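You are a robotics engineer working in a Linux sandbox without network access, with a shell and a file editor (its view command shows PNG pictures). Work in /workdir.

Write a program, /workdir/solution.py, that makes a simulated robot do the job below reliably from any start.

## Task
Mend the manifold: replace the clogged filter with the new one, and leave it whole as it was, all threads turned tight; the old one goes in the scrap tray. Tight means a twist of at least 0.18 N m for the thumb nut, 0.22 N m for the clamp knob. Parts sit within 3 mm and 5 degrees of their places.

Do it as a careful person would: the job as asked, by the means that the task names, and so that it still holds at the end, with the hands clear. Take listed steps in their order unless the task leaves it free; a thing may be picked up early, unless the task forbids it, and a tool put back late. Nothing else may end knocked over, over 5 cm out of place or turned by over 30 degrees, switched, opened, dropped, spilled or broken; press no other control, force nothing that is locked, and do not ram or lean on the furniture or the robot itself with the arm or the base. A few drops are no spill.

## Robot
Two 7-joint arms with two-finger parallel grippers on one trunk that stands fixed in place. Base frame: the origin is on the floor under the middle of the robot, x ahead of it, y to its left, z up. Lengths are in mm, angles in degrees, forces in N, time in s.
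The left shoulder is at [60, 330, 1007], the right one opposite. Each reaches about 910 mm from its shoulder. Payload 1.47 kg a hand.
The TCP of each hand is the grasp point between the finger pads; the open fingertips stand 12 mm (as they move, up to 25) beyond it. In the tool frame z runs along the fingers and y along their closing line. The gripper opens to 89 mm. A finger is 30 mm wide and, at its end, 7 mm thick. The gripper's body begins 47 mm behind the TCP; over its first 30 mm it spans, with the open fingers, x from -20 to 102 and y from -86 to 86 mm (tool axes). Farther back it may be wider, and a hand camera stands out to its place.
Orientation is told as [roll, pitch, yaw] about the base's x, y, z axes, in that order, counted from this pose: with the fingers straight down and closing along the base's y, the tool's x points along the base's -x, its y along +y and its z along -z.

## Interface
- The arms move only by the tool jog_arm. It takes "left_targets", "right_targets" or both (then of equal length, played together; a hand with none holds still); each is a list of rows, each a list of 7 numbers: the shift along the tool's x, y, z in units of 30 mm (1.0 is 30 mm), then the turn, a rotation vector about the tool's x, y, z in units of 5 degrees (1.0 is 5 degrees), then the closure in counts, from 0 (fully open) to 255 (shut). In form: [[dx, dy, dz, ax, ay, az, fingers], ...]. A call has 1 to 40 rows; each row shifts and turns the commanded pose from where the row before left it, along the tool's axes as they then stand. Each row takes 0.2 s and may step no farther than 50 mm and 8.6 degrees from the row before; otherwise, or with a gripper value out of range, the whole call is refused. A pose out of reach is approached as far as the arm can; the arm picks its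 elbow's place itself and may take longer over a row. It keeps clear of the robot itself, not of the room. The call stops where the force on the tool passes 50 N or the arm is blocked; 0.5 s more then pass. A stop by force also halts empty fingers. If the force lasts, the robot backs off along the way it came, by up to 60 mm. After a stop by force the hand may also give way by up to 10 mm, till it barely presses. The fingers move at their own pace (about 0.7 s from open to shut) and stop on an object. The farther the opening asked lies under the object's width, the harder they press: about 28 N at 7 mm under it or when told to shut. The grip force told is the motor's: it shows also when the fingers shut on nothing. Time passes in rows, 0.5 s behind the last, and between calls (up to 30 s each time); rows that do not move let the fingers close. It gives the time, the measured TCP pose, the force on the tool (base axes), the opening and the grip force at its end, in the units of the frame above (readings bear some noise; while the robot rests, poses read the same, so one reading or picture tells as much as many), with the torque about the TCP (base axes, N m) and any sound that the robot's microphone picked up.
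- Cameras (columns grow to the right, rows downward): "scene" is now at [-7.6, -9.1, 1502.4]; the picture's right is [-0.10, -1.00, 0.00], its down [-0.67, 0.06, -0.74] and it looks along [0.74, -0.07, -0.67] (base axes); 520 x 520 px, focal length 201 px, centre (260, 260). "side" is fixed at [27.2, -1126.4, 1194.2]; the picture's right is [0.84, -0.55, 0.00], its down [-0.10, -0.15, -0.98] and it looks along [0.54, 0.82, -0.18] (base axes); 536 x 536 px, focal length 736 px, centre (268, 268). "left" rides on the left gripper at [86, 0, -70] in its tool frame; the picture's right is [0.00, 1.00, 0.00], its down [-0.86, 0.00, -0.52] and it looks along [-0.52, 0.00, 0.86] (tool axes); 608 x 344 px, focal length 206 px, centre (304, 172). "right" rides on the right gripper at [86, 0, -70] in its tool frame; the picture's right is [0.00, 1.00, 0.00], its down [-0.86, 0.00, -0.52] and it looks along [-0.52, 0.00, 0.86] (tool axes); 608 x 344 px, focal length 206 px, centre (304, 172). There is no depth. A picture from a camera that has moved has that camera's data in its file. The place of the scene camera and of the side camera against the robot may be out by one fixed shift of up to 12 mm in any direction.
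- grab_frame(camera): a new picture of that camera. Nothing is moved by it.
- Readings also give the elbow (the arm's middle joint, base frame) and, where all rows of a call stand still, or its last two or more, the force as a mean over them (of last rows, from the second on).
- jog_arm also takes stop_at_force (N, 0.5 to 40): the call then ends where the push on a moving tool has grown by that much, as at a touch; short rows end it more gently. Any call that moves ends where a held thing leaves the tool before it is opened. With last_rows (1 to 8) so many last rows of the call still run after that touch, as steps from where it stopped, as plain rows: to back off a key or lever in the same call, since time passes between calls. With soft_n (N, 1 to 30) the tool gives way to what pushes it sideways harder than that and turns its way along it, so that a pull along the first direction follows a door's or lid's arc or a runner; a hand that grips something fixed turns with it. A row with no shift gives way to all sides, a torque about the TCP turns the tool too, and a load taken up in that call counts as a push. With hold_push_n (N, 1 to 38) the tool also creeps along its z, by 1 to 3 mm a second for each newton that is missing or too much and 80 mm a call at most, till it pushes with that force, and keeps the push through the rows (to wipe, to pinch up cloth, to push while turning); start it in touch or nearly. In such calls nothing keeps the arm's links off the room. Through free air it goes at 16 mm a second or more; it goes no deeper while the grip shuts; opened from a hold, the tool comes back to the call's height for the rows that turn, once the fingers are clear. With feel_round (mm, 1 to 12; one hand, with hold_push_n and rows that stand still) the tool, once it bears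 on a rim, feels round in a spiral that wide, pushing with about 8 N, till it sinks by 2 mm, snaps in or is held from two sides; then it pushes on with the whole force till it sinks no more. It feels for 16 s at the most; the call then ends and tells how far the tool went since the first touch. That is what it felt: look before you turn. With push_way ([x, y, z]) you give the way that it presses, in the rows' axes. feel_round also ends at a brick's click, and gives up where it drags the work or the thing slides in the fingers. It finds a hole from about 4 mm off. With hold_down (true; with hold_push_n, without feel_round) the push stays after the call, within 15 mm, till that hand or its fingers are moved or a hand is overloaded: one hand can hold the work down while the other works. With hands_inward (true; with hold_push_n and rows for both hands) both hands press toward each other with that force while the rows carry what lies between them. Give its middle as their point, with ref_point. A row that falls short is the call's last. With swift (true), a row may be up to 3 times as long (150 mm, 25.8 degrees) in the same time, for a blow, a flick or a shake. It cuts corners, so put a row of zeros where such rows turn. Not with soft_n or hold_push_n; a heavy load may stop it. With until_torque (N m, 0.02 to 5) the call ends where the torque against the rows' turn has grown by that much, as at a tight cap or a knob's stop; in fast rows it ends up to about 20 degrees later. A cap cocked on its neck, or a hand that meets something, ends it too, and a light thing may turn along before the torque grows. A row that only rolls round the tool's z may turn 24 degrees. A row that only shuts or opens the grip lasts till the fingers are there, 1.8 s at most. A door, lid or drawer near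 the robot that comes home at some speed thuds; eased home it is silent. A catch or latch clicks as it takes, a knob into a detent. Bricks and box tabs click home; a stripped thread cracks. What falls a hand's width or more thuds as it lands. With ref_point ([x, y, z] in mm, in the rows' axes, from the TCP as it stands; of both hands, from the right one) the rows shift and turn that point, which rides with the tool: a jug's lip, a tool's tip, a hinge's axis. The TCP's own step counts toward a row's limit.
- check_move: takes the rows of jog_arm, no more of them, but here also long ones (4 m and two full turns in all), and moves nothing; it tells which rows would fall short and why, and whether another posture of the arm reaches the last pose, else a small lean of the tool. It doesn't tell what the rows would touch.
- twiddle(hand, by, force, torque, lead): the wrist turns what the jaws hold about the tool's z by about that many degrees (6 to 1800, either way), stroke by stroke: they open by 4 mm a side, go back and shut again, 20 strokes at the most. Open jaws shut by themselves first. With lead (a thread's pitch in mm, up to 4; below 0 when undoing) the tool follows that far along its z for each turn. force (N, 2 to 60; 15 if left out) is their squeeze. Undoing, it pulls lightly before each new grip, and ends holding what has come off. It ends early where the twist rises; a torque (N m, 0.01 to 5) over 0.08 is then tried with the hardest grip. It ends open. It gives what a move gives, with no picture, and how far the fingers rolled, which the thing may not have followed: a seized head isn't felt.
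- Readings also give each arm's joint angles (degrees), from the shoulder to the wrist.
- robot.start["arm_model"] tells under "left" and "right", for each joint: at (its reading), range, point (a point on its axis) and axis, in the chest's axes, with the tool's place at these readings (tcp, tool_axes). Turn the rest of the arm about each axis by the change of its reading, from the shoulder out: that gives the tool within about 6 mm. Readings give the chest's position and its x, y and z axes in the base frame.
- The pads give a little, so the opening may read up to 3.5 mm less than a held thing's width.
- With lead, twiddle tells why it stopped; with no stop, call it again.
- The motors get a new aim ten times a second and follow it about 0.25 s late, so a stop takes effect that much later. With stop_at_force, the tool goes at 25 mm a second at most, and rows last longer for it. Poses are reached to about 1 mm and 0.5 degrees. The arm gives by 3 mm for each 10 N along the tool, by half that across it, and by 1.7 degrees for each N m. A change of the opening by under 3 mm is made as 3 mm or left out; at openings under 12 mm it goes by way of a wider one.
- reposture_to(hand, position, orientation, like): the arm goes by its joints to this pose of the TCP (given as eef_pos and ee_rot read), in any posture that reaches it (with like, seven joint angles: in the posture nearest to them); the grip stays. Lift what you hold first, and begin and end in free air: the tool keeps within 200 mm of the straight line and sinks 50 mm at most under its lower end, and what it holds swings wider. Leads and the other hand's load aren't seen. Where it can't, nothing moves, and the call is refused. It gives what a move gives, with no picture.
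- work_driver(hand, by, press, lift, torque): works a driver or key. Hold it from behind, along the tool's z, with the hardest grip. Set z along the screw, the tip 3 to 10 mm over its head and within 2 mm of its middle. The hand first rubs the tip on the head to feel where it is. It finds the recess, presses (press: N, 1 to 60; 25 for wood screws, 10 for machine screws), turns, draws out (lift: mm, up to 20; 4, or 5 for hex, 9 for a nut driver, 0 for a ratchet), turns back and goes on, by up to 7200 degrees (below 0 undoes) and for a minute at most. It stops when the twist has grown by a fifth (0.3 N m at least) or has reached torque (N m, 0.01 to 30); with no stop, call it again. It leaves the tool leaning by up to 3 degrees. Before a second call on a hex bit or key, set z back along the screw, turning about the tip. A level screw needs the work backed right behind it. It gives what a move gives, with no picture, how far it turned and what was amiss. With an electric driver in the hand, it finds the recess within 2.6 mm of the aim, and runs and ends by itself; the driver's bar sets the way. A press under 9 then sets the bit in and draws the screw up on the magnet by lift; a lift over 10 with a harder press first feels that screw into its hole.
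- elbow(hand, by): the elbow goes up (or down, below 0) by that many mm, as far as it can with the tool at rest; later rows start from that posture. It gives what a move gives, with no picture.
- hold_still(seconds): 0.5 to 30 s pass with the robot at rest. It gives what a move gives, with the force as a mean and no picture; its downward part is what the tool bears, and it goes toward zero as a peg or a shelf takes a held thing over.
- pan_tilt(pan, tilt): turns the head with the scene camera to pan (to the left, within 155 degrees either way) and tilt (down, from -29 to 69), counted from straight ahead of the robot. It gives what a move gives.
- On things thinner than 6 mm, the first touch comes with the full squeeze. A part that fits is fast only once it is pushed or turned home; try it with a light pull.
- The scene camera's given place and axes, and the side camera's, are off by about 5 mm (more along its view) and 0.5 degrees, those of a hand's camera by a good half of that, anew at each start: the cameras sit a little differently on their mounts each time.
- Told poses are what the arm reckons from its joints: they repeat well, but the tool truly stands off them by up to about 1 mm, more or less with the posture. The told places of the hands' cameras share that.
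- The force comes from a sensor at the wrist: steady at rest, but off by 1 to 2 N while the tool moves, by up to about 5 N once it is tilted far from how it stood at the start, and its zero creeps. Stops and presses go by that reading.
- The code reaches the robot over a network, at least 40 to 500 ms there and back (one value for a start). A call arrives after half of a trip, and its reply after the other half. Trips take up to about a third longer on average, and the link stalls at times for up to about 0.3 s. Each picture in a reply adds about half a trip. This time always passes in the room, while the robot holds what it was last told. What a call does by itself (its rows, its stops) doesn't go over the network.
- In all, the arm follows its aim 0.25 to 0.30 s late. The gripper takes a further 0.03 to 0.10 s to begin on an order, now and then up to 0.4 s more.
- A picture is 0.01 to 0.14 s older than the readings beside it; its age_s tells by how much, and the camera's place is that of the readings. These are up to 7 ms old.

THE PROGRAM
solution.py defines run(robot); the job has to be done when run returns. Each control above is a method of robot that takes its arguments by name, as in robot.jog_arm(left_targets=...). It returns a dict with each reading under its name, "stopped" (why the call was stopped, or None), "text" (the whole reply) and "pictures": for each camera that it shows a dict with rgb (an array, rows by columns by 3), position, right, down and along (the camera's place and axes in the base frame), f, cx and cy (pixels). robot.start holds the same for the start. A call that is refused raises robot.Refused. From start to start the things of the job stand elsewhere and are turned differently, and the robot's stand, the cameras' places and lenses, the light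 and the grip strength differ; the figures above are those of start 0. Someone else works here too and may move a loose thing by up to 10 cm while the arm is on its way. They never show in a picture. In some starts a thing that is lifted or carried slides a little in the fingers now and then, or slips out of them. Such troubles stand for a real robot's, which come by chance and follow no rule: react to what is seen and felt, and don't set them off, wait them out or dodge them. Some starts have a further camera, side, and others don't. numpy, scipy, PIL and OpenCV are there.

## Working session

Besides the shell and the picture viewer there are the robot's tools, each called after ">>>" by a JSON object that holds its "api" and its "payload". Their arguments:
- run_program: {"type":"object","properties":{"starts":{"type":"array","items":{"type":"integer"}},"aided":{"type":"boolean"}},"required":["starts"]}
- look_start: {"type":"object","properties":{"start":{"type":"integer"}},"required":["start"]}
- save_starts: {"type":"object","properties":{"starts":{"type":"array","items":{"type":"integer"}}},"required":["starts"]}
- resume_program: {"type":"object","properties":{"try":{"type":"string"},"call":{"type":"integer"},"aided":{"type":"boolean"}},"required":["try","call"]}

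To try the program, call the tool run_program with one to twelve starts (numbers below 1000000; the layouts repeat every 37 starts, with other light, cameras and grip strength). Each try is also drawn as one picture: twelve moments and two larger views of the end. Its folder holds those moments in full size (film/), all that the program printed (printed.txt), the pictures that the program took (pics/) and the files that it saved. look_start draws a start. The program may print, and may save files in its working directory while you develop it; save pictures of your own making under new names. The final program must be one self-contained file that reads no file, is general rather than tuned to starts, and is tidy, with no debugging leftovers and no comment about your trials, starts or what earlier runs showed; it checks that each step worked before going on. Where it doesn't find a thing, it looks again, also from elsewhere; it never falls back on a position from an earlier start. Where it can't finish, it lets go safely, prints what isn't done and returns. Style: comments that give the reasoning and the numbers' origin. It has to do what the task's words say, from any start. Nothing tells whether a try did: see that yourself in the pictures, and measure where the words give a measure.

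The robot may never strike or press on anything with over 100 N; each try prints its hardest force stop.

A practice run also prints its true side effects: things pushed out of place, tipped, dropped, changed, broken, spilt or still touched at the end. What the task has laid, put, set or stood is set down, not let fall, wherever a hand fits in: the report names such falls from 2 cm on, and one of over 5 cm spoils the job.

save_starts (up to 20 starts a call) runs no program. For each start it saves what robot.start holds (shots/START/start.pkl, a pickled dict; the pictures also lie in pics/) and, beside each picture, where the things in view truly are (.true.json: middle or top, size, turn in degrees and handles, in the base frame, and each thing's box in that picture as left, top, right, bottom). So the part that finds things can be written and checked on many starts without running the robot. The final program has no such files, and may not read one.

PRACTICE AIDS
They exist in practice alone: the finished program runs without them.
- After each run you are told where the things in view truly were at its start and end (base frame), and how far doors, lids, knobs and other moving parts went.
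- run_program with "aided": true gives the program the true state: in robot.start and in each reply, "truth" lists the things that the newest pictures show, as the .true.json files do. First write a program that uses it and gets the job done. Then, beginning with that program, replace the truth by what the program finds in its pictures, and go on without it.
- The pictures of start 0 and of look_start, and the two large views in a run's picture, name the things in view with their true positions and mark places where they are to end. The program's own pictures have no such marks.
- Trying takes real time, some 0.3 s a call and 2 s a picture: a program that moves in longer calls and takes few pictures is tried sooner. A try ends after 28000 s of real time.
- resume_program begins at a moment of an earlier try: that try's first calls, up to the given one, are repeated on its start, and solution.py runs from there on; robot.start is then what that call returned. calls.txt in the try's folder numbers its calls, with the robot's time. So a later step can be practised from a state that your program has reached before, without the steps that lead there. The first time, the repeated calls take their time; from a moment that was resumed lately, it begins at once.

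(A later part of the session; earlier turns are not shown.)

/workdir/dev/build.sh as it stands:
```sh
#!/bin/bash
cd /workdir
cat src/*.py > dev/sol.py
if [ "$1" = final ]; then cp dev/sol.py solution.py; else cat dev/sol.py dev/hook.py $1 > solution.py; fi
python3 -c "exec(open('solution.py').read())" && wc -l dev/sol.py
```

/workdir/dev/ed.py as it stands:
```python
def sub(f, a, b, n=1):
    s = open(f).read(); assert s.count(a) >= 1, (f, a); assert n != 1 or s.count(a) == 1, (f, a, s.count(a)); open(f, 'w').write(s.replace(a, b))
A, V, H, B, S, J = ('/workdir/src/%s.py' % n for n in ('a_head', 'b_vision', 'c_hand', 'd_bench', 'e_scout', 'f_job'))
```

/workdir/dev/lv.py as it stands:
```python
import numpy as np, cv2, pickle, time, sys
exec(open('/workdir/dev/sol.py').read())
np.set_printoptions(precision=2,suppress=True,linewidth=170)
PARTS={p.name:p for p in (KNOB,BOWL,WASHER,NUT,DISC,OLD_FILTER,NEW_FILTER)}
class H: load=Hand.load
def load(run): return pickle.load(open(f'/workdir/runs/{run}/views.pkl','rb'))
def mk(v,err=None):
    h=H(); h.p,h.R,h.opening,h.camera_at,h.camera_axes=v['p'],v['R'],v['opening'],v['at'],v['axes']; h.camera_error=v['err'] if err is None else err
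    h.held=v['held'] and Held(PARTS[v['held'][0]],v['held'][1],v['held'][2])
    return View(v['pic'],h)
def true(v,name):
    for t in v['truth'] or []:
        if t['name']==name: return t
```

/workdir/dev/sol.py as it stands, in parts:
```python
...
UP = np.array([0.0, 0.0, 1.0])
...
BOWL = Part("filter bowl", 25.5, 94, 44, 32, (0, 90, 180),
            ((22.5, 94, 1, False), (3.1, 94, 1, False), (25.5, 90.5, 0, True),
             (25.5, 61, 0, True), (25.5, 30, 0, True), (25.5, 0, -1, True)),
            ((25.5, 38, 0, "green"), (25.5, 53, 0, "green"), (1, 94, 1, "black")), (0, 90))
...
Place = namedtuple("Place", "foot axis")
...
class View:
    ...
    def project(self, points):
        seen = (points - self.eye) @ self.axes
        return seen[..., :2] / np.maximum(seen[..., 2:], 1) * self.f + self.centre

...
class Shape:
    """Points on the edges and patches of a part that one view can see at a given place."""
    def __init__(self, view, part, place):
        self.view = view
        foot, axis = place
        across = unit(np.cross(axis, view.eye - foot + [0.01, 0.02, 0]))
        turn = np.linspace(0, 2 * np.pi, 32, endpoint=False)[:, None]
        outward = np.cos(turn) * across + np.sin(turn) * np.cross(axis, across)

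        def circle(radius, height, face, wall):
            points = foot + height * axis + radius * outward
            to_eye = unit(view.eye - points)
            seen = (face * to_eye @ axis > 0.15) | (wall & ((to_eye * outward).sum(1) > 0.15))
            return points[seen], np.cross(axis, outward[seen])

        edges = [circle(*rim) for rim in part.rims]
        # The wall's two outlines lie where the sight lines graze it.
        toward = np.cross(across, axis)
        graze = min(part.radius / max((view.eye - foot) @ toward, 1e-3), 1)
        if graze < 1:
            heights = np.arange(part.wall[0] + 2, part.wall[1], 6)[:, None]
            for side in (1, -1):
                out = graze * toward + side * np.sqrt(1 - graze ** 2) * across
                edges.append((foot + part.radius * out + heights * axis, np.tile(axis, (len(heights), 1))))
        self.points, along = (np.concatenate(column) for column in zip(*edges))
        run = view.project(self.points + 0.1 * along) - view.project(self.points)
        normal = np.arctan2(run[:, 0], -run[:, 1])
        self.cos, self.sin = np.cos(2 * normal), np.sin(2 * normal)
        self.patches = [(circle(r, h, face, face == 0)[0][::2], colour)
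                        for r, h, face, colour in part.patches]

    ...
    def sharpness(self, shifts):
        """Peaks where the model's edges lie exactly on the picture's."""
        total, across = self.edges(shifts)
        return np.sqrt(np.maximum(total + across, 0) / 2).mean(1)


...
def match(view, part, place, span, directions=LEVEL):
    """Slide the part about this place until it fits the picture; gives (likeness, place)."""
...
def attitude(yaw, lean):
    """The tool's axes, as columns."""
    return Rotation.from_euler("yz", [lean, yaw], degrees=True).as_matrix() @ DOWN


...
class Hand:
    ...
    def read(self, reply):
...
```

View /workdir/dev/m.png

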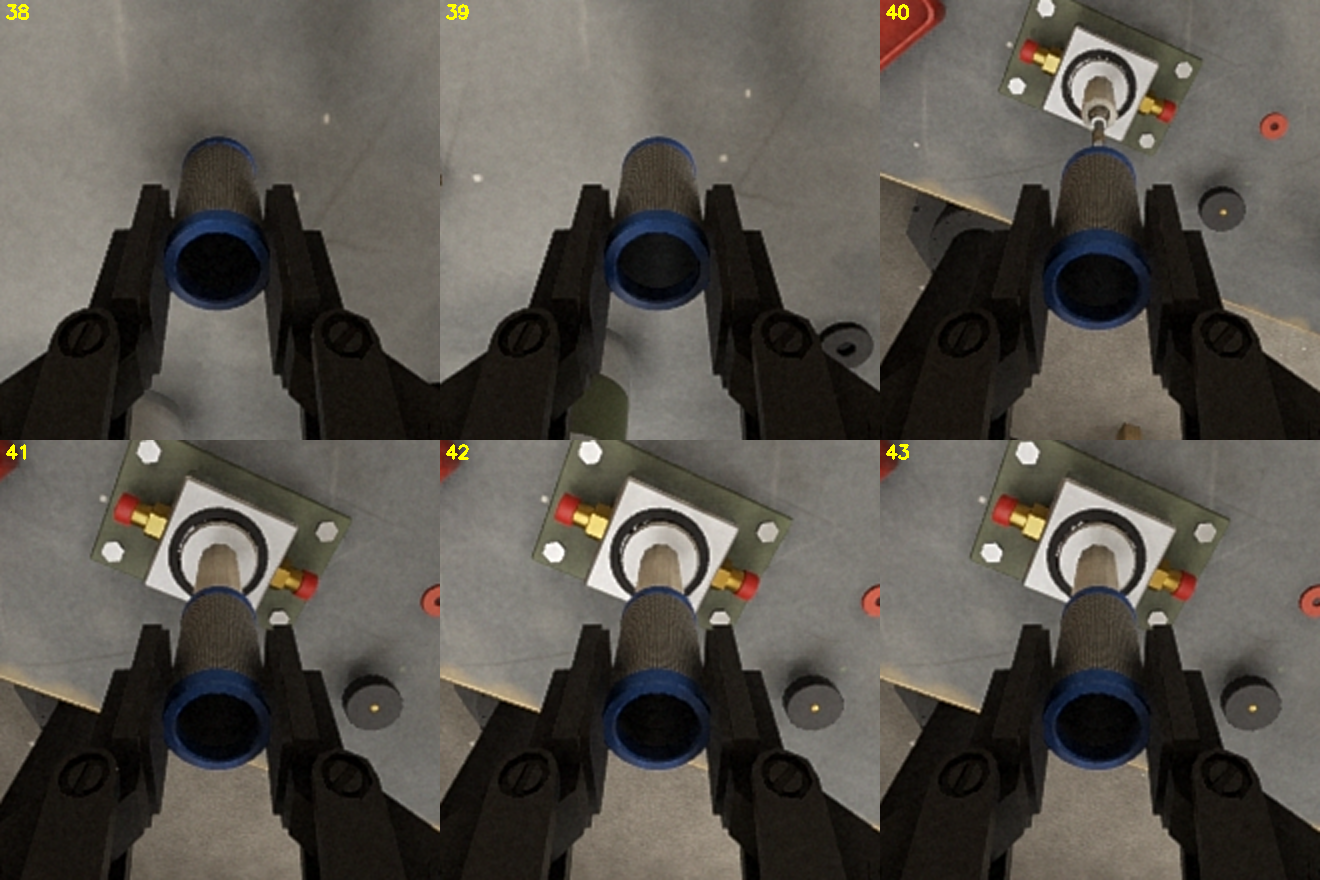

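```bash
cd /workdir; cat > dev/slide3.py <<'E'
exec(open('/workdir/dev/lv.py').read())
import glob
def fit3(v,held,pitches):
    view=mk(v); part=PARTS[held[0]]; R=v['R']; foot=v['p']+R@held[1]; axis=R@attitude(0,held[2])[2]
    side=np.cross(R[:,1],axis); c=foot+axis*(part.height-part.bite/2)
    best=None
    for a in pitches:
        ax=np.cos(np.radians(a))*axis+np.sin(np.radians(a))*side
        l,pl=match(view,part,Place(c-ax*(part.height-part.bite/2),ax),6+.7*part.bite,np.array([axis,side]))
        s=Shape(view,part,pl).sharpness(np.zeros((1,3)))[0]
        d=pl.foot+ax*(part.height-part.bite/2)-c
        if best is None or l*s>best[0]: best=(l*s,l,d@axis,d@side,a)
    return best[1:]
out=[]
for run in sorted(sum([glob.glob(f'/workdir/runs/{n}_start*') for n in sys.argv[2:]],[])):
    run=run.split('/')[-1]; Vs=load(run); ref=None
    for i,v in enumerate(Vs):
        if not v['held']: continue
        top=v['stack'][-1].split(':')[0]
        if top=='lift': ref=v['held']; r0=fit3(v,ref,[0]); r03=fit3(v,ref,range(-8,9,2)) if ref[0] in('filter bowl','new filter') else r0; src=v['stack'][-2].split(':')[0]
        elif top=='check_grip' and ref:
            r=fit3(v,ref,[0]); r3=fit3(v,ref,range(-8,9,2)) if ref[0] in('filter bowl','new filter') else r
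            out.append((run,i,ref[0],src,v['stack'][-2].split(':')[0],r0,r,r03,r3))
pickle.dump(out,open(sys.argv[1],'wb'))
E
(OMP_NUM_THREADS=1 python3 dev/slide3.py /tmp/s_a.pkl 083 065 &  OMP_NUM_THREADS=1 python3 dev/slide3.py /tmp/s_b.pkl 082 077 078; wait) 2>&1 | tail; cat > dev/slide3r.py <<'E'
import pickle,numpy as np
out=pickle.load(open('/tmp/s_a.pkl','rb'))+pickle.load(open('/tmp/s_b.pkl','rb'))
for p in sorted({o[2] for o in out}):
    rs=[o for o in out if o[2]==p and o[3]=='pick']
    if not rs: continue
    d=np.array([[o[6][1]-o[5][1],o[6][2]-o[5][2]] for o in rs])
    print(p,len(rs),'abs pct 50/80/90 along',np.percentile(abs(d[:,0]),[50,80,90]).round(2),'side',np.percentile(abs(d[:,1]),[50,80,90]).round(2))
    for o,e in zip(rs,d):
        if abs(e).max()>1.5: print('   ',o[0],o[1],o[4],f'ref {o[5][0]:.2f} now {o[6][0]:.2f} along {e[0]:.1f} side {e[1]:.1f}', f'| 3dof {o[8][0]:.2f} along {o[8][1]-o[7][1]:.1f} side {o[8][2]-o[7][2]:.1f} pitch {o[7][3]}->{o[8][3]}' if p in('filter bowl','new filter') else '')
E
python3 dev/slide3r.py
```

```text
clamp knob 116 abs pct 50/80/90 along [0.62 1.77 2.66] side [0.7  1.86 2.65]
    065_start1000 76 thread_on ref 0.84 now 0.91 along 1.7 side -1.8 
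    065_start1003 84 lift ref 0.84 now 0.90 along -1.8 side 1.9 
    065_start1003 85 thread_on ref 0.84 now 0.88 along -1.8 side 1.9 
    065_start1010 75 thread_on ref 0.82 now 0.89 along -2.6 side 2.9 
    083_start1048 111 lift ref 0.82 now 0.88 along -3.9 side 0.8 
    083_start1048 112 thread_on ref 0.82 now 0.86 along -7.7 side 0.7 
    083_start1049 74 lift ref 0.86 now 0.91 along -2.5 side 2.6 
    083_start1049 75 thread_on ref 0.86 now 0.90 along -2.0 side 2.2 
    083_start1050 74 lift ref 0.83 now 0.84 along -2.2 side 2.7 
    083_start1050 75 thread_on ref 0.83 now 0.89 along -3.6 side 4.2 
    083_start1051 81 lift ref 0.84 now 0.89 along -1.6 side 1.8 
    083_start1051 82 thread_on ref 0.84 now 0.91 along -2.0 side 2.4 
    077_start1012 76 thread_on ref 0.82 now 0.89 along -7.2 side 2.8 
    077_start1013 75 thread_on ref 0.87 now 0.90 along -2.5 side 2.8 
    077_start1014 100 lift ref 0.81 now 0.87 along -3.4 side 3.7 
    077_start1014 101 thread_on ref 0.81 now 0.87 along -8.7 side 5.2 
    077_start1019 75 thread_on ref 0.83 now 0.87 along -1.7 side 1.9 
    077_start1021 74 lift ref 0.85 now 0.91 along -1.9 side 1.9 
    077_start1021 75 thread_on ref 0.85 now 0.92 along 1.9 side -2.0 
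    077_start1023 86 lift ref 0.84 now 0.91 along -1.5 side 1.7 
    078_start1026 86 thread_on ref 0.90 now 0.92 along -2.4 side 2.6 
    078_start1028 80 lift ref 0.81 now 0.89 along -1.9 side 2.1 
    078_start1028 81 thread_on ref 0.81 now 0.91 along -2.7 side 2.9 
    078_start1029 81 lift ref 0.86 now 0.91 along -3.0 side 3.2 
    078_start1030 81 lift ref 0.83 now 0.90 along -2.2 side 2.4 
    078_start1030 82 thread_on ref 0.83 now 0.89 along -1.5 side 1.7 
    078_start1032 75 thread_on ref 0.85 now 0.93 along 1.7 side -1.8 
    082_start1036 76 lift ref 0.84 now 0.91 along -2.8 side 3.0 
    082_start1036 77 thread_on ref 0.84 now 0.90 along -2.8 side 3.0 
    082_start1039 76 lift ref 0.82 now 0.93 along -1.6 side 1.6 
    082_start1043 77 thread_on ref 0.87 now 0.92 along -3.0 side 3.3 
    082_start1044 86 thread_on ref 0.83 now 0.89 along -7.7 side 2.2 
clogged filter 44 abs pct 50/80/90 along [0.85 1.29 1.59] side [0.38 0.92 1.1 ]
    083_start1054 39 put_in_tray ref 0.97 now 0.96 along 1.6 side -0.2 
    083_start1083 40 put_in_tray ref 0.78 now 0.72 along 1.7 side -1.9 
    077_start1017 39 put_in_tray ref 0.97 now 0.97 along 1.5 side -0.2 
    078_start1029 40 put_in_tray ref 0.88 now 0.85 along -2.1 side 0.9 
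    082_start1046 46 lift ref 0.83 now 0.80 along 1.6 side -1.1 
    082_start1046 110 park ref 0.85 now 0.82 along -1.7 side 1.1 
    082_start1046 116 lift ref 0.83 now 0.84 along -1.6 side 0.9 
end disc 130 abs pct 50/80/90 along [1.21 2.38 3.11] side [1.14 2.25 2.88]
    065_start1000 48 thread_on ref 0.89 now 0.69 along -1.5 side 1.1 
    065_start1001 46 lift ref 0.91 now 0.83 along -7.6 side 3.9 
    065_start1001 47 thread_on ref 0.91 now 0.89 along -4.5 side 1.6 
    065_start1002 46 lift ref 0.93 now 0.85 along -1.8 side 1.4 
    065_start1003 52 lift ref 0.90 now 0.86 along -1.6 side 1.4 
    065_start1003 54 thread_on ref 0.90 now 0.67 along -2.4 side 1.8 
    065_start1003 55 thread_on ref 0.90 now 0.67 along -1.6 side 1.1 
    065_start1005 47 thread_on ref 0.91 now 0.85 along -2.4 side 2.3 
    065_start1006 47 thread_on ref 0.92 now 0.88 along 2.3 side -2.1 
    065_start1007 48 lift ref 0.92 now 0.86 along 2.1 side -2.7 
    065_start1008 56 thread_on ref 0.91 now 0.70 along -3.9 side 3.4 
    083_start1048 75 thread_on ref 0.96 now 0.88 along 2.2 side -2.0 
    083_start1050 46 lift ref 0.93 now 0.86 along -1.6 side 1.5 
    083_start1050 47 thread_on ref 0.93 now 0.81 along -2.0 side 1.8 
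    083_start1051 54 thread_on ref 0.88 now 0.82 along -2.5 side 2.3 
    083_start1054 53 thread_on ref 0.91 now 0.88 along -3.0 side 2.7 
    083_start1056 54 lift ref 0.92 now 0.84 along 1.2 side -1.7 
    083_start1057 47 thread_on ref 0.92 now 0.89 along 3.0 side -2.4 
    083_start1057 48 thread_on ref 0.92 now 0.71 along 2.3 side -2.0 
    083_start1083 56 thread_on ref 0.90 now 0.87 along -1.7 side 2.0 
    077_start1012 46 lift ref 0.87 now 0.80 along 1.6 side -1.5 
    077_start1012 47 thread_on ref 0.87 now 0.83 along -1.5 side 1.5 
    077_start1013 46 lift ref 0.92 now 0.85 along 4.5 side -3.9 
    077_start1013 47 thread_on ref 0.92 now 0.86 along 4.0 side -3.5 
    077_start1014 53 lift ref 0.90 now 0.84 along -5.5 side 5.4 
    077_start1014 54 thread_on ref 0.90 now 0.85 along -2.8 side 2.6 
    077_start1016 47 thread_on ref 0.91 now 0.84 along 1.6 side -1.7 
    077_start1018 47 lift ref 0.88 now 0.89 along 1.5 side -1.1 
    077_start1018 48 thread_on ref 0.88 now 0.90 along 1.5 side -1.1 
    077_start1019 46 lift ref 0.89 now 0.87 along -2.8 side 3.0 
    077_start1019 47 thread_on ref 0.89 now 0.87 along -2.2 side 2.3 
    077_start1020 46 lift ref 0.91 now 0.86 along -3.7 side 3.2 
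    077_start1020 47 thread_on ref 0.91 now 0.90 along -1.7 side 1.6 
    077_start1023 52 lift ref 0.90 now 0.87 along 1.9 side -1.6 
    077_start1023 53 thread_on ref 0.90 now 0.88 along 1.5 side -1.6 
    078_start1024 47 thread_on ref 0.90 now 0.89 along -2.4 side 2.4 
    078_start1025 46 lift ref 0.92 now 0.90 along -1.6 side 1.5 
    078_start1025 47 thread_on ref 0.92 now 0.89 along 3.7 side -3.2 
    078_start1026 53 lift ref 0.93 now 0.87 along 3.0 side -2.7 
    078_start1027 46 lift ref 0.89 now 0.88 along 2.2 side -2.7 
    078_start1028 53 thread_on ref 0.95 now 0.88 along 3.1 side -2.9 
    078_start1029 54 thread_on ref 0.85 now 0.90 along 3.2 side -2.9 
    078_start1030 47 thread_on ref 0.86 now 0.87 along 1.6 side -1.4 
    078_start1032 47 thread_on ref 0.88 now 0.89 along 2.6 side -2.3 
    078_start1034 47 thread_on ref 0.92 now 0.89 along -2.1 side 2.2 
    082_start1038 46 lift ref 0.91 now 0.85 along 1.9 side -1.5 
    082_start1039 48 lift ref 0.87 now 0.77 along 7.0 side -7.8 
    082_start1039 49 thread_on ref 0.87 now 0.88 along 4.9 side -4.6 
    082_start1040 39 lift ref 0.87 now 0.83 along 1.3 side -2.2 
    082_start1040 40 park ref 0.87 now 0.81 along 1.4 side -2.2 
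    082_start1041 46 lift ref 0.89 now 0.82 along -3.6 side 2.9 
    082_start1041 47 thread_on ref 0.89 now 0.87 along -2.9 side 2.7 
    082_start1043 46 lift ref 0.92 now 0.87 along 4.1 side -3.6 
    082_start1043 47 thread_on ref 0.92 now 0.91 along 2.5 side -2.1 
    082_start1043 48 thread_on ref 0.92 now 0.69 along 2.2 side -1.9 
    082_start1044 39 lift ref 0.84 now 0.81 along -3.0 side 2.6 
    082_start1044 40 park ref 0.84 now 0.82 along -2.5 side 2.2 
    082_start1044 58 thread_on ref 0.89 now 0.86 along 1.9 side -1.7 
    082_start1045 55 thread_on ref 0.88 now 0.88 along -1.8 side 1.5 
    082_start1047 48 thread_on ref 0.93 now 0.84 along 1.9 side -1.8 
fiber washer 127 abs pct 50/80/90 along [3.14 5.16 6.57] side [2.01 3.67 4.61]
    065_start1000 68 lift ref 0.74 now 0.66 along -2.3 side 2.3 
    065_start1000 69 thread_on ref 0.74 now 0.81 along -2.3 side 2.3 
    065_start1001 73 lift ref 0.87 now 0.81 along -4.4 side 2.4 
    065_start1001 74 thread_on ref 0.87 now 0.69 along -3.1 side 3.0 
    065_start1003 75 lift ref 0.88 now 0.81 along -2.1 side 1.8 
    065_start1003 76 thread_on ref 0.88 now 0.66 along -4.7 side 2.7 
    065_start1003 77 thread_on ref 0.88 now 0.66 along -3.2 side 1.6 
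    065_start1003 78 thread_on ref 0.88 now 0.68 along -3.4 side 1.8 
    065_start1004 68 lift ref 0.85 now 0.81 along -4.9 side 2.9 
    065_start1004 69 thread_on ref 0.85 now 0.76 along -5.0 side 2.9 
    065_start1005 68 thread_on ref 0.84 now 0.76 along -6.3 side 4.6 
    065_start1007 69 lift ref 0.85 now 0.78 along -3.5 side 1.5 
    065_start1007 70 thread_on ref 0.85 now 0.73 along -1.9 side 1.6 
    065_start1008 77 thread_on ref 0.77 now 0.70 along -3.5 side 1.8 
    065_start1009 82 lift ref 0.87 now 0.74 along -4.4 side 2.5 
    065_start1010 67 lift ref 0.61 now 0.53 along -2.3 side 2.3 
    065_start1011 71 lift ref 0.79 now 0.70 along -4.7 side 4.3 
    065_start1011 72 thread_on ref 0.79 now 0.81 along -5.4 side 4.8 
    083_start1048 104 lift ref 0.87 now 0.77 along -4.8 side 2.9 
    083_start1048 105 thread_on ref 0.87 now 0.77 along -1.5 side 1.5 
    083_start1049 67 lift ref 0.84 now 0.81 along -3.1 side 1.4 
    083_start1049 68 thread_on ref 0.84 now 0.78 along -3.9 side 2.1 
    083_start1050 67 lift ref 0.82 now 0.81 along -5.1 side 3.4 
    083_start1050 68 thread_on ref 0.82 now 0.75 along -4.7 side 3.2 
    083_start1051 74 lift ref 0.81 now 0.81 along -6.6 side 4.7 
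    083_start1051 75 thread_on ref 0.81 now 0.62 along -6.6 side 4.7 
    083_start1052 67 lift ref 0.76 now 0.62 along -1.5 side 1.5 
    083_start1053 99 lift ref 0.74 now 0.67 along -2.3 side 2.1 
    083_start1053 118 lift ref 0.88 now 0.83 along -6.4 side 1.9 
    083_start1053 119 park ref 0.88 now 0.84 along -7.1 side 2.2 
    083_start1055 84 lift ref 0.89 now 0.79 along -4.3 side 2.8 
    083_start1056 75 lift ref 0.66 now 0.51 along -2.5 side 2.5 
    083_start1056 76 thread_on ref 0.66 now 0.65 along -3.3 side 3.2 
    083_start1083 91 lift ref 0.83 now 0.77 along -2.4 side 2.0 
    077_start1012 68 lift ref 0.85 now 0.80 along -6.6 side 4.5 
    077_start1012 69 thread_on ref 0.85 now 0.77 along -6.5 side 4.5 
    077_start1013 67 lift ref 0.88 now 0.87 along -1.7 side 0.6 
    077_start1013 68 thread_on ref 0.88 now 0.80 along -1.7 side 0.6 
    077_start1014 74 lift ref 0.81 now 0.79 along -1.9 side 0.3 
    077_start1014 93 lift ref 0.79 now 0.79 along -2.8 side 1.3 
    077_start1014 94 thread_on ref 0.79 now 0.72 along -3.7 side 2.3 
    077_start1015 70 lift ref 0.74 now 0.62 along -1.5 side 1.5 
    077_start1015 71 thread_on ref 0.74 now 0.74 along -2.8 side 2.5 
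    077_start1017 79 lift ref 0.80 now 0.70 along -5.4 side 4.2 
    077_start1017 80 thread_on ref 0.80 now 0.75 along -5.4 side 4.3 
    077_start1018 68 lift ref 0.69 now 0.59 along -3.4 side 3.1 
    077_start1018 69 thread_on ref 0.69 now 0.69 along -1.7 side 1.8 
    077_start1018 70 thread_on ref 0.69 now 0.59 along -5.3 side 3.6 
    077_start1018 71 thread_on ref 0.69 now 0.59 along -5.3 side 3.6 
    077_start1019 67 lift ref 0.87 now 0.71 along -3.3 side 1.5 
    077_start1020 68 thread_on ref 0.81 now 0.75 along 2.3 side -1.6 
    077_start1021 67 lift ref 0.73 now 0.63 along -3.6 side 2.0 
    077_start1021 68 thread_on ref 0.73 now 0.69 along -1.7 side 1.8 
    077_start1022 74 lift ref 0.74 now 0.61 along -4.1 side 2.5 
    077_start1022 75 thread_on ref 0.74 now 0.68 along -4.4 side 2.7 
    077_start1023 78 lift ref 0.81 now 0.66 along -3.3 side 1.6 
    077_start1023 79 thread_on ref 0.81 now 0.67 along -2.7 side 0.8 
    077_start1023 80 thread_on ref 0.81 now 0.69 along -3.0 side 1.7 
    078_start1024 67 lift ref 0.64 now 0.63 along -3.6 side 2.3 
    078_start1026 79 thread_on ref 0.91 now 0.73 along -2.8 side 1.0 
    078_start1027 68 thread_on ref 0.90 now 0.74 along -3.2 side 1.6 
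    078_start1028 73 lift ref 0.86 now 0.71 along -7.2 side 4.9 
    078_start1028 74 thread_on ref 0.86 now 0.55 along -8.1 side 5.6 
    078_start1029 75 thread_on ref 0.75 now 0.78 along -3.2 side 3.1 
    078_start1030 72 lift ref 0.74 now 0.69 along -2.1 side 2.4 
    078_start1030 73 thread_on ref 0.74 now 0.77 along -5.5 side 5.5 
    078_start1030 74 thread_on ref 0.74 now 0.59 along -7.4 side 5.2 
    078_start1030 75 thread_on ref 0.74 now 0.70 along -4.4 side 4.6 
    078_start1031 72 lift ref 0.72 now 0.67 along -5.8 side 4.2 
    078_start1031 73 thread_on ref 0.72 now 0.70 along -1.5 side 1.8 
    078_start1032 67 lift ref 0.73 now 0.65 along -2.5 side 2.5 
    078_start1032 68 thread_on ref 0.73 now 0.70 along -5.2 side 3.6 
    078_start1033 82 lift ref 0.84 now 0.73 along -6.7 side 4.5 
    078_start1033 83 thread_on ref 0.84 now 0.76 along -7.6 side 5.4 
    078_start1034 67 lift ref 0.83 now 0.72 along -2.3 side 1.0 
    078_start1034 68 thread_on ref 0.83 now 0.73 along -3.2 side 1.8 
    078_start1035 74 lift ref 0.86 now 0.73 along -7.2 side 5.7 
    078_start1035 75 thread_on ref 0.86 now 0.66 along -7.2 side 5.3 
    082_start1037 67 lift ref 0.70 now 0.60 along -4.6 side 4.0 
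    082_start1037 68 thread_on ref 0.70 now 0.77 along -3.8 side 3.4 
    082_start1038 69 lift ref 0.72 now 0.65 along -2.8 side 1.5 
    082_start1038 70 thread_on ref 0.72 now 0.67 along 1.5 side -0.9 
    082_start1039 69 lift ref 0.69 now 0.55 along -2.4 side 2.4 
    082_start1039 70 thread_on ref 0.69 now 0.64 along -3.2 side 3.1 
    082_start1040 96 lift ref 0.93 now 0.81 along -1.5 side 1.4 
    082_start1041 68 lift ref 0.85 now 0.79 along -8.2 side 5.8 
    082_start1041 69 thread_on ref 0.85 now 0.65 along -7.3 side 4.9 
    082_start1042 68 lift ref 0.85 now 0.76 along -3.8 side 3.7 
    082_start1042 69 thread_on ref 0.85 now 0.80 along -3.7 side 3.6 
    082_start1043 69 lift ref 0.89 now 0.74 along -5.8 side 3.8 
    082_start1043 70 thread_on ref 0.89 now 0.78 along -4.0 side 3.7 
    082_start1044 78 lift ref 0.87 now 0.83 along -2.9 side 1.6 
    082_start1044 79 thread_on ref 0.87 now 0.67 along -1.6 side 2.0 
    082_start1045 75 lift ref 0.82 now 0.73 along -4.5 side 4.1 
    082_start1045 76 thread_on ref 0.82 now 0.77 along -8.3 side 6.0 
    082_start1047 68 lift ref 0.85 now 0.71 along -5.0 side 3.0 
    082_start1047 69 thread_on ref 0.85 now 0.80 along -5.0 side 3.5 
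filter bowl 162 abs pct 50/80/90 along [0.2  0.61 1.12] side [0.2  0.57 0.89]
    065_start1003 69 thread_on ref 0.84 now 0.86 along -6.6 side -0.3 | 3dof 0.86 along -6.6 side -0.3 pitch 0->0
    083_start1046 29 lift ref 0.00 now 0.00 along -0.0 side -1.7 | 3dof 0.00 along -0.0 side 0.0 pitch -8->-8
    083_start1048 97 thread_on ref 0.85 now 0.59 along -7.8 side 2.5 | 3dof 0.55 along -3.6 side 5.7 pitch 0->8
    083_start1053 68 thread_on ref 0.90 now 0.57 along -5.2 side -0.2 | 3dof 0.64 along -0.8 side 0.9 pitch 0->2
    083_start1053 79 lift ref 0.00 now 0.00 along 1.6 side -1.6 | 3dof 0.00 along -1.0 side 0.7 pitch -8->-8
    083_start1053 85 lift ref 0.34 now 0.33 along -21.9 side 5.8 | 3dof 0.33 along -25.9 side 1.6 pitch -2->0
    083_start1053 86 park ref 0.34 now 0.60 along -25.9 side 5.7 | 3dof 0.54 along -31.0 side -0.8 pitch -2->8
    083_start1083 72 thread_on ref 0.88 now 0.64 along -11.5 side 3.5 | 3dof 0.52 along -11.6 side 2.0 pitch 0->6
    083_start1083 73 thread_on ref 0.88 now 0.52 along 8.3 side 5.5 | 3dof 0.51 along 10.7 side 0.3 pitch 0->6
    083_start1083 74 thread_on ref 0.88 now 0.49 along -22.7 side -4.3 | 3dof 0.50 along -28.8 side -2.3 pitch 0->4
    077_start1019 61 thread_on ref 0.86 now 0.85 along -2.0 side -0.9 | 3dof 0.85 along -2.0 side -0.9 pitch 0->0
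    078_start1031 66 thread_on ref 0.87 now 0.88 along -3.5 side 0.2 | 3dof 0.88 along -3.5 side 0.2 pitch 0->0
    082_start1040 90 thread_on ref 0.88 now 0.85 along -12.1 side -0.2 | 3dof 0.85 along -12.1 side -0.2 pitch 0->0
    082_start1046 27 lift ref 0.31 now 0.41 along -22.6 side 6.0 | 3dof 0.60 along 5.6 side 13.3 pitch -8->8
    082_start1046 28 park ref 0.31 now 0.46 along -26.9 side 6.3 | 3dof 0.46 along -21.6 side 7.5 pitch -8->0
new filter 144 abs pct 50/80/90 along [0.43 1.72 2.59] side [0.3  0.95 1.55]
    065_start1011 39 lift ref 0.72 now 0.69 along -5.7 side 2.2 | 3dof 0.72 along -9.4 side 4.3 pitch 0->2
    083_start1048 39 lift ref 0.75 now 0.73 along 2.9 side -1.9 | 3dof 0.73 along 2.9 side -1.9 pitch 0->0
    083_start1048 40 thread_on ref 0.75 now 0.80 along 5.5 side 2.1 | 3dof 0.82 along 4.2 side 3.0 pitch 0->2
    083_start1048 41 thread_on ref 0.75 now 0.76 along 5.9 side 1.7 | 3dof 0.76 along 5.9 side 1.7 pitch 0->0
    083_start1048 42 thread_on ref 0.75 now 0.77 along 5.9 side 1.6 | 3dof 0.77 along 5.9 side 1.6 pitch 0->0
    083_start1048 43 thread_on ref 0.75 now 0.78 along 5.7 side 1.8 | 3dof 0.78 along 5.7 side 1.8 pitch 0->0
    083_start1048 44 thread_on ref 0.75 now 0.67 along 0.5 side 4.1 | 3dof 0.67 along 0.5 side 4.1 pitch 0->0
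    083_start1048 54 thread_on ref 0.78 now 0.81 along 1.7 side -1.1 | 3dof 0.81 along 1.7 side -1.1 pitch 0->0
    083_start1051 45 lift ref 0.92 now 0.90 along -1.7 side 0.6 | 3dof 0.91 along 1.5 side -1.2 pitch -6->-2
    083_start1051 47 thread_on ref 0.92 now 0.82 along -2.6 side 0.8 | 3dof 0.81 along 2.4 side -2.9 pitch -6->8
    083_start1055 42 lift ref 0.92 now 0.91 along -3.5 side 1.1 | 3dof 0.90 along -0.5 side -0.5 pitch -6->-2
    083_start1055 44 thread_on ref 0.92 now 0.80 along -2.5 side 0.8 | 3dof 0.90 along 0.4 side -0.1 pitch -6->-8
    083_start1055 45 thread_on ref 0.92 now 0.76 along -1.7 side 0.5 | 3dof 0.77 along 3.0 side -1.9 pitch -6->-4
    083_start1056 47 thread_on ref 0.82 now 0.78 along -1.7 side 1.1 | 3dof 0.78 along -1.7 side 1.1 pitch 0->0
    083_start1056 48 thread_on ref 0.82 now 0.75 along -8.0 side 3.6 | 3dof 0.73 along -1.7 side 1.4 pitch 0->-2
    083_start1083 46 lift ref 0.73 now 0.76 along -1.7 side 1.3 | 3dof 0.76 along -1.7 side 1.3 pitch 0->0
    083_start1083 47 thread_on ref 0.73 now 0.80 along -1.7 side 1.3 | 3dof 0.80 along -1.7 side 1.3 pitch 0->0
    077_start1014 39 lift ref 0.79 now 0.74 along -1.7 side 1.6 | 3dof 0.74 along -1.7 side 1.6 pitch 0->0
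    077_start1014 46 thread_on ref 0.95 now 0.80 along 2.6 side -0.4 | 3dof 0.80 along -0.5 side -2.4 pitch -8->6
    077_start1016 40 thread_on ref 0.82 now 0.80 along -1.9 side 0.9 | 3dof 0.86 along 3.0 side -1.8 pitch -8->-8
    077_start1017 52 thread_on ref 0.78 now 0.87 along 1.7 side -1.5 | 3dof 0.87 along 1.7 side -1.5 pitch 0->0
    077_start1018 39 lift ref 0.91 now 0.87 along -3.7 side 1.4 | 3dof 0.89 along 2.7 side -1.7 pitch -8->-2
    077_start1018 40 thread_on ref 0.91 now 0.89 along -2.8 side 0.8 | 3dof 0.90 along 0.8 side -1.0 pitch -8->-2
    077_start1018 41 thread_on ref 0.91 now 0.86 along 1.7 side -0.7 | 3dof 0.95 along 4.1 side -1.4 pitch -8->-8
    077_start1023 46 thread_on ref 0.70 now 0.84 along 1.5 side -1.6 | 3dof 0.84 along 1.5 side -1.6 pitch 0->0
    078_start1026 45 lift ref 0.98 now 0.95 along 1.7 side 0.2 | 3dof 0.95 along -0.9 side -0.5 pitch -6->0
    078_start1026 46 thread_on ref 0.98 now 0.92 along -1.8 side 0.3 | 3dof 0.89 along 1.6 side -1.6 pitch -6->4
    078_start1026 47 thread_on ref 0.98 now 0.89 along 1.8 side -0.1 | 3dof 0.86 along 3.0 side -2.5 pitch -6->8
    078_start1028 46 thread_on ref 0.69 now 0.81 along 1.7 side -1.7 | 3dof 0.81 along 6.0 side -4.8 pitch 2->0
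    078_start1031 40 thread_on ref 0.71 now 0.81 along 1.8 side -1.9 | 3dof 0.81 along 3.6 side -2.9 pitch 2->0
    082_start1039 42 thread_on ref 0.84 now 0.82 along -1.7 side 1.7 | 3dof 0.82 along -1.7 side 1.7 pitch 0->0
    082_start1044 50 lift ref 0.78 now 0.73 along -1.7 side 1.9 | 3dof 0.73 along -1.7 side 1.9 pitch 0->0
    082_start1044 51 thread_on ref 0.78 now 0.76 along -1.7 side 1.7 | 3dof 0.79 along -2.8 side 2.4 pitch 0->2
    082_start1045 45 lift ref 0.95 now 0.92 along -3.7 side 1.0 | 3dof 0.94 along -2.8 side 1.7 pitch 0->-6
    082_start1045 46 thread_on ref 0.95 now 0.87 along -2.8 side 0.5 | 3dof 0.89 along 1.9 side -0.9 pitch 0->4
    082_start1045 47 thread_on ref 0.95 now 0.89 along -3.6 side -0.2 | 3dof 0.89 along 3.7 side -1.6 pitch 0->4
    082_start1047 40 lift ref 0.80 now 0.80 along 2.3 side 0.0 | 3dof 0.80 along 2.3 side 0.0 pitch 0->0
    082_start1047 41 thread_on ref 0.80 now 0.77 along 2.6 side -0.1 | 3dof 0.77 along 2.6 side -0.1 pitch 0->0
thumb nut 116 abs pct 50/80/90 along [1.68 3.85 6.46] side [1.69 3.65 6.09]
    065_start1000 55 thread_on ref 0.91 now 0.81 along -5.4 side 4.8 
    065_start1001 59 thread_on ref 0.91 now 0.78 along -9.4 side 3.4 
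    065_start1002 53 lift ref 0.84 now 0.87 along 3.8 side -3.0 
    065_start1002 54 thread_on ref 0.84 now 0.77 along 4.8 side -4.6 
    065_start1003 61 lift ref 0.89 now 0.90 along 1.6 side -3.7 
    065_start1003 62 thread_on ref 0.89 now 0.75 along -2.1 side -1.4 
    065_start1005 53 lift ref 0.88 now 0.94 along -2.1 side 2.2 
    065_start1005 54 thread_on ref 0.88 now 0.77 along -5.6 side 5.0 
    065_start1006 54 thread_on ref 0.95 now 0.81 along -3.4 side 3.1 
    065_start1007 55 lift ref 0.86 now 0.92 along -3.7 side 3.7 
    065_start1007 56 thread_on ref 0.86 now 0.82 along -6.7 side 6.2 
    065_start1008 62 lift ref 0.93 now 0.93 along 1.6 side -1.3 
    065_start1009 62 lift ref 0.84 now 0.83 along 2.4 side -1.7 
    065_start1009 63 thread_on ref 0.84 now 0.82 along -2.0 side 2.2 
    065_start1010 54 thread_on ref 0.89 now 0.87 along -2.3 side 2.6 
    065_start1011 56 lift ref 0.89 now 0.94 along 3.2 side -2.8 
    083_start1048 82 thread_on ref 0.87 now 0.82 along -3.2 side 3.1 
    083_start1050 54 thread_on ref 0.92 now 0.88 along -3.0 side 3.2 
    083_start1052 54 thread_on ref 0.87 now 0.76 along -2.7 side 2.3 
    083_start1054 60 thread_on ref 0.87 now 0.79 along -1.7 side 1.5 
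    083_start1055 58 lift ref 0.93 now 0.96 along -1.4 side 1.6 
    083_start1055 59 thread_on ref 0.93 now 0.76 along -9.9 side 6.4 
    083_start1056 61 lift ref 0.86 now 0.88 along 1.9 side -1.6 
    083_start1056 62 thread_on ref 0.86 now 0.81 along -4.6 side 4.4 
    083_start1057 55 thread_on ref 0.82 now 0.85 along -6.5 side 7.0 
    083_start1083 62 lift ref 0.79 now 0.83 along 2.2 side -1.7 
    077_start1012 54 thread_on ref 0.82 now 0.91 along -1.7 side 2.8 
    077_start1014 60 lift ref 0.94 now 0.95 along -1.5 side 1.7 
    077_start1014 61 thread_on ref 0.94 now 0.93 along -1.3 side 1.7 
    077_start1015 53 lift ref 0.92 now 0.97 along 3.1 side -2.7 
    077_start1015 54 thread_on ref 0.92 now 0.83 along -3.0 side 2.4 
    077_start1016 53 lift ref 0.87 now 0.82 along 2.3 side -1.7 
    077_start1017 65 lift ref 0.92 now 0.94 along 2.4 side -2.3 
    077_start1017 66 thread_on ref 0.92 now 0.84 along -1.9 side 1.5 
    077_start1018 54 lift ref 0.90 now 0.96 along 3.3 side -2.9 
    077_start1019 53 lift ref 0.88 now 0.96 along 4.8 side -4.6 
    077_start1020 53 lift ref 0.81 now 0.84 along -1.2 side 1.6 
    077_start1020 54 thread_on ref 0.81 now 0.76 along -3.0 side 3.2 
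    077_start1021 54 thread_on ref 0.93 now 0.80 along -9.6 side 9.1 
    077_start1022 61 thread_on ref 0.92 now 0.75 along -6.5 side 6.1 
    077_start1023 64 lift ref 0.92 now 0.94 along -1.6 side 1.7 
    077_start1023 65 thread_on ref 0.92 now 0.79 along -7.0 side 6.5 
    078_start1024 53 lift ref 0.88 now 0.87 along 4.0 side -3.2 
    078_start1024 54 thread_on ref 0.88 now 0.81 along -3.4 side 3.4 
    078_start1025 53 lift ref 0.89 now 0.96 along 7.3 side -6.6 
    078_start1027 53 lift ref 0.87 now 0.87 along 2.2 side -1.8 
    078_start1028 60 thread_on ref 0.94 now 0.78 along -6.3 side 6.1 
    078_start1029 60 lift ref 0.86 now 0.93 along -3.7 side 3.7 
    078_start1029 61 thread_on ref 0.86 now 0.82 along -7.7 side 7.2 
    078_start1030 53 lift ref 0.90 now 0.95 along 4.2 side -4.1 
    078_start1030 54 thread_on ref 0.90 now 0.80 along 1.3 side -1.6 
    078_start1031 59 thread_on ref 0.91 now 0.80 along -8.8 side 8.5 
    078_start1032 53 lift ref 0.92 now 0.95 along -1.4 side 1.5 
    078_start1032 54 thread_on ref 0.92 now 0.82 along -9.5 side 8.9 
    078_start1033 69 thread_on ref 0.90 now 0.84 along 1.5 side -2.0 
    078_start1035 60 lift ref 0.90 now 0.93 along -2.6 side 3.0 
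    078_start1035 61 thread_on ref 0.90 now 0.81 along -6.5 side 6.1 
    082_start1036 55 thread_on ref 0.91 now 0.74 along 2.7 side -2.8 
    082_start1037 53 lift ref 0.93 now 0.97 along 2.6 side -2.4 
    082_start1037 54 thread_on ref 0.93 now 0.78 along 2.4 side -2.9 
    082_start1038 53 lift ref 0.90 now 0.94 along -3.3 side 3.4 
    082_start1038 54 thread_on ref 0.90 now 0.74 along -2.4 side 1.8 
    082_start1039 56 thread_on ref 0.91 now 0.78 along -3.4 side 3.1 
    082_start1040 66 thread_on ref 0.89 now 0.81 along -5.4 side 5.4 
    082_start1042 54 thread_on ref 0.91 now 0.81 along -3.3 side 2.9 
    082_start1043 55 thread_on ref 0.93 now 0.79 along -5.5 side 5.3 
    082_start1044 65 thread_on ref 0.88 now 0.83 along -7.2 side 7.2 
    082_start1045 61 lift ref 0.89 now 0.93 along -2.3 side 2.1 
```

```bash
cd /workdir; cat > dev/bowlv.py <<'E'
exec(open('/workdir/dev/lv.py').read())
import glob
B2=BOWL._replace(rims=tuple(r for r in BOWL.rims if r[0]>4),patches=BOWL.patches[:2])
B3=B2._replace(rims=B2.rims[:-1])
def m(v,held,part):
    view=mk(v); R=v['R']; pl=Place(v['p']+R@held[1],R@attitude(0,held[2])[2])
    l,s=match(view,part,pl,6+.7*part.bite,pl.axis[None]); return l,(s.foot-pl.foot)@pl.axis
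post=[]
for run in sorted(sum([glob.glob(f'/workdir/runs/{n}_start*') for n in ('065','077','078','082','083')],[])):
    run=run.split('/')[-1]; Vs=load(run); ref=None
    for i,v in enumerate(Vs):
        st=[s.split(':')[0] for s in v['stack']]
        if not v['held'] and st and st[-1]=='put_on_post' and 'bowl' in v['stack'][0]:
            r=[match(mk(v),p,Place(v['post']+44*UP,UP),12,UP[None]) for p in (BOWL,B2,B3)]
            post.append([x for l,pl in r for x in (l,pl.foot[2]-v['post'][2]-44)])
        if not v['held'] or v['held'][0]!='filter bowl': continue
        if st[-1]=='lift': ref=v['held']; r0=[m(v,ref,p) for p in (BOWL,B2,B3)]; n=0
        elif st[-1]=='check_grip' and 'thread_on' in st:
            n+=1; r=[m(v,ref,p) for p in (BOWL,B2,B3)]
            if max(abs(a[1]-b[1]) for a,b in zip(r,r0))>1.2 or n>2: print(run,i,n,' | '.join(f'{b[0]:.2f} {a[0]:.2f} {a[1]-b[1]:5.1f}' for a,b in zip(r,r0)))
print(np.percentile(post,[0,5,50,95,100],axis=0))
E
python3 dev/bowlv.py
```

```text
065_start1003 69 1 0.83 0.86  -6.8 | 0.72 0.75  -6.8 | 0.72 0.75  -6.8
077_start1016 62 2 0.87 0.80  -2.0 | 0.83 0.72  -1.7 | 0.84 0.72  -1.7
077_start1019 61 1 0.83 0.84  -2.5 | 0.72 0.73  -2.5 | 0.73 0.74  -2.5
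078_start1031 66 1 0.84 0.86  -3.2 | 0.75 0.76  -3.1 | 0.76 0.77  -3.1
082_start1038 63 3 0.84 0.65  -0.1 | 0.72 0.76  -0.2 | 0.73 0.75  -0.1
082_start1040 90 1 0.87 0.85 -12.1 | 0.76 0.72 -12.0 | 0.77 0.73 -12.0Traceback (most recent call last):
  File "/workdir/dev/bowlv.py", line 17, in <module>
    if st[-1]=='lift': ref=v['held']; r0=[m(v,ref,p) for p in (BOWL,B2,B3)]; n=0
                                          ~^^^^^^^^^
  File "/workdir/dev/bowlv.py", line 7, in m
    l,s=match(view,part,pl,6+.7*part.bite,pl.axis[None]); return l,(s.foot-pl.foot)@pl.axis
        ~~~~~^^^^^^^^^^^^^^^^^^^^^^^^^^^^^^^^^^^^^^^^^^^
  File "<string>", line 322, in match
  File "<string>", line 285, in likeness
  File "<string>", line 280, in edges
  File "<string>", line 165, in sample
cv2.error: OpenCV(4.12.0) /io/opencv/modules/imgproc/src/imgwarp.cpp:1703: error: (-215:Assertion failed) !_map1.empty() in function 'remap'
```

```bash
cd /workdir; cp -r src src_v4; python3 - <<'E'
exec(open('/workdir/dev/ed.py').read())
sub(V,'''        self.points, along = (np.concatenate(column) for column in zip(*edges))
''','''        if not any(len(points) for points, _ in edges):     # a guess that encloses the camera
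            edges = [(foot[None], axis[None])]
        self.points, along = (np.concatenate(column) for column in zip(*edges))
''')
E
dev/build.sh >/dev/null; python3 dev/bowlv.py
```

```text
065_start1003 69 1 0.83 0.86  -6.8 | 0.72 0.75  -6.8 | 0.72 0.75  -6.8
077_start1016 62 2 0.87 0.80  -2.0 | 0.83 0.72  -1.7 | 0.84 0.72  -1.7
077_start1019 61 1 0.83 0.84  -2.5 | 0.72 0.73  -2.5 | 0.73 0.74  -2.5
078_start1031 66 1 0.84 0.86  -3.2 | 0.75 0.76  -3.1 | 0.76 0.77  -3.1
082_start1038 63 3 0.84 0.65  -0.1 | 0.72 0.76  -0.2 | 0.73 0.75  -0.1
082_start1040 90 1 0.87 0.85 -12.1 | 0.76 0.72 -12.0 | 0.77 0.73 -12.0
083_start1048 97 3 0.83 0.56   3.1 | 0.70 0.73  -0.7 | 0.70 0.72  -0.8
083_start1048 98 4 0.83 0.55  -0.5 | 0.70 0.76  -0.6 | 0.70 0.76  -0.2
083_start1053 65 2 0.89 0.86  -1.2 | 0.84 0.78  -1.0 | 0.86 0.78  -1.0
083_start1053 66 3 0.89 0.57   5.9 | 0.84 0.84  -0.9 | 0.86 0.84  -1.0
083_start1053 67 4 0.89 0.50  -0.7 | 0.84 0.89  -0.4 | 0.86 0.88  -0.3
083_start1053 68 5 0.89 0.58  -5.4 | 0.84 0.75  -0.4 | 0.86 0.78  -0.4
083_start1055 78 2 0.86 0.72  -1.2 | 0.78 0.79  -1.4 | 0.80 0.79  -1.4
083_start1083 72 3 0.85 0.57   5.6 | 0.78 0.58   1.5 | 0.79 0.56   1.5
083_start1083 73 4 0.85 0.50  12.3 | 0.78 0.77  -0.2 | 0.79 0.71   0.9
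083_start1083 74 5 0.85 0.48 -28.2 | 0.78 0.73  -0.9 | 0.79 0.75  -0.9
[[  0.48  -1.05   0.   -10.88   0.   -10.88]
 [  0.63  -1.     0.69  -0.67   0.69  -0.67]
 [  0.75   0.18   0.81   0.23   0.82   0.23]
 [  0.82   1.37   0.9    1.72   0.92   1.72]
 [  0.85   4.76   0.92   4.71   0.92   4.71]]
```

```bash
cd /workdir; cat > dev/bowlw.py <<'E'
exec(open('/workdir/dev/lv.py').read())
import glob
B2=BOWL._replace(rims=tuple(r for r in BOWL.rims if r[0]>4),patches=BOWL.patches[:2])
ims=[];low=[]
for run in sorted(sum([glob.glob(f'/workdir/runs/{n}_start*') for n in ('065','077','078','082','083')],[])):
    run=run.split('/')[-1]; Vs=load(run)
    for i,v in enumerate(Vs):
        st=[s.split(':')[0] for s in v['stack']]
        if not v['held'] and st and st[-1]=='put_on_post' and 'bowl' in v['stack'][0]:
            view=mk(v); r=[match(view,p,Place(v['post']+44*UP,UP),12,UP[None]) for p in (BOWL,B2)]
            low.append((r[1][0],r[0][0],run,i,r[1][1].foot[2]-v['post'][2]-44))
            if r[1][0]<.68:
                u=view.project(v['post']+90*UP); 
                a=cv2.getRectSubPix(np.asarray(v['pic']['rgb'],np.uint8),(160,160),tuple(map(float,u))); g=cv2.getRectSubPix(np.uint8(view.colours['green']*255),(160,160),tuple(map(float,u)))
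                ims.append(np.vstack([cv2.resize(x,(320,320),interpolation=cv2.INTER_CUBIC) for x in (a,np.dstack([g]*3))]))
for l in sorted(low)[:6]: print(l)
cv2.imwrite('/workdir/dev/m.png',np.hstack(ims)[...,::-1])
E
python3 dev/bowlw.py
```

```text
(np.float64(0.0), np.float64(0.7986950708381036), '065_start1009', 77, np.float64(-10.88365710451626))
(np.float64(0.6160585633922522), np.float64(0.7313296193689659), '083_start1048', 99, np.float64(-0.19137023826340283))
(np.float64(0.6266089321263232), np.float64(0.707500707376274), '065_start1011', 66, np.float64(0.9077080328255533))
(np.float64(0.6936243442383417), np.float64(0.7022262118043907), '083_start1051', 69, np.float64(-0.271209500211512))
(np.float64(0.7405141581286753), np.float64(0.6573649076303332), '082_start1036', 64, np.float64(1.0452749924912723))
(np.float64(0.7461723540898975), np.float64(0.7851396056153008), '082_start1037', 62, np.float64(-0.6452967455799126))
```

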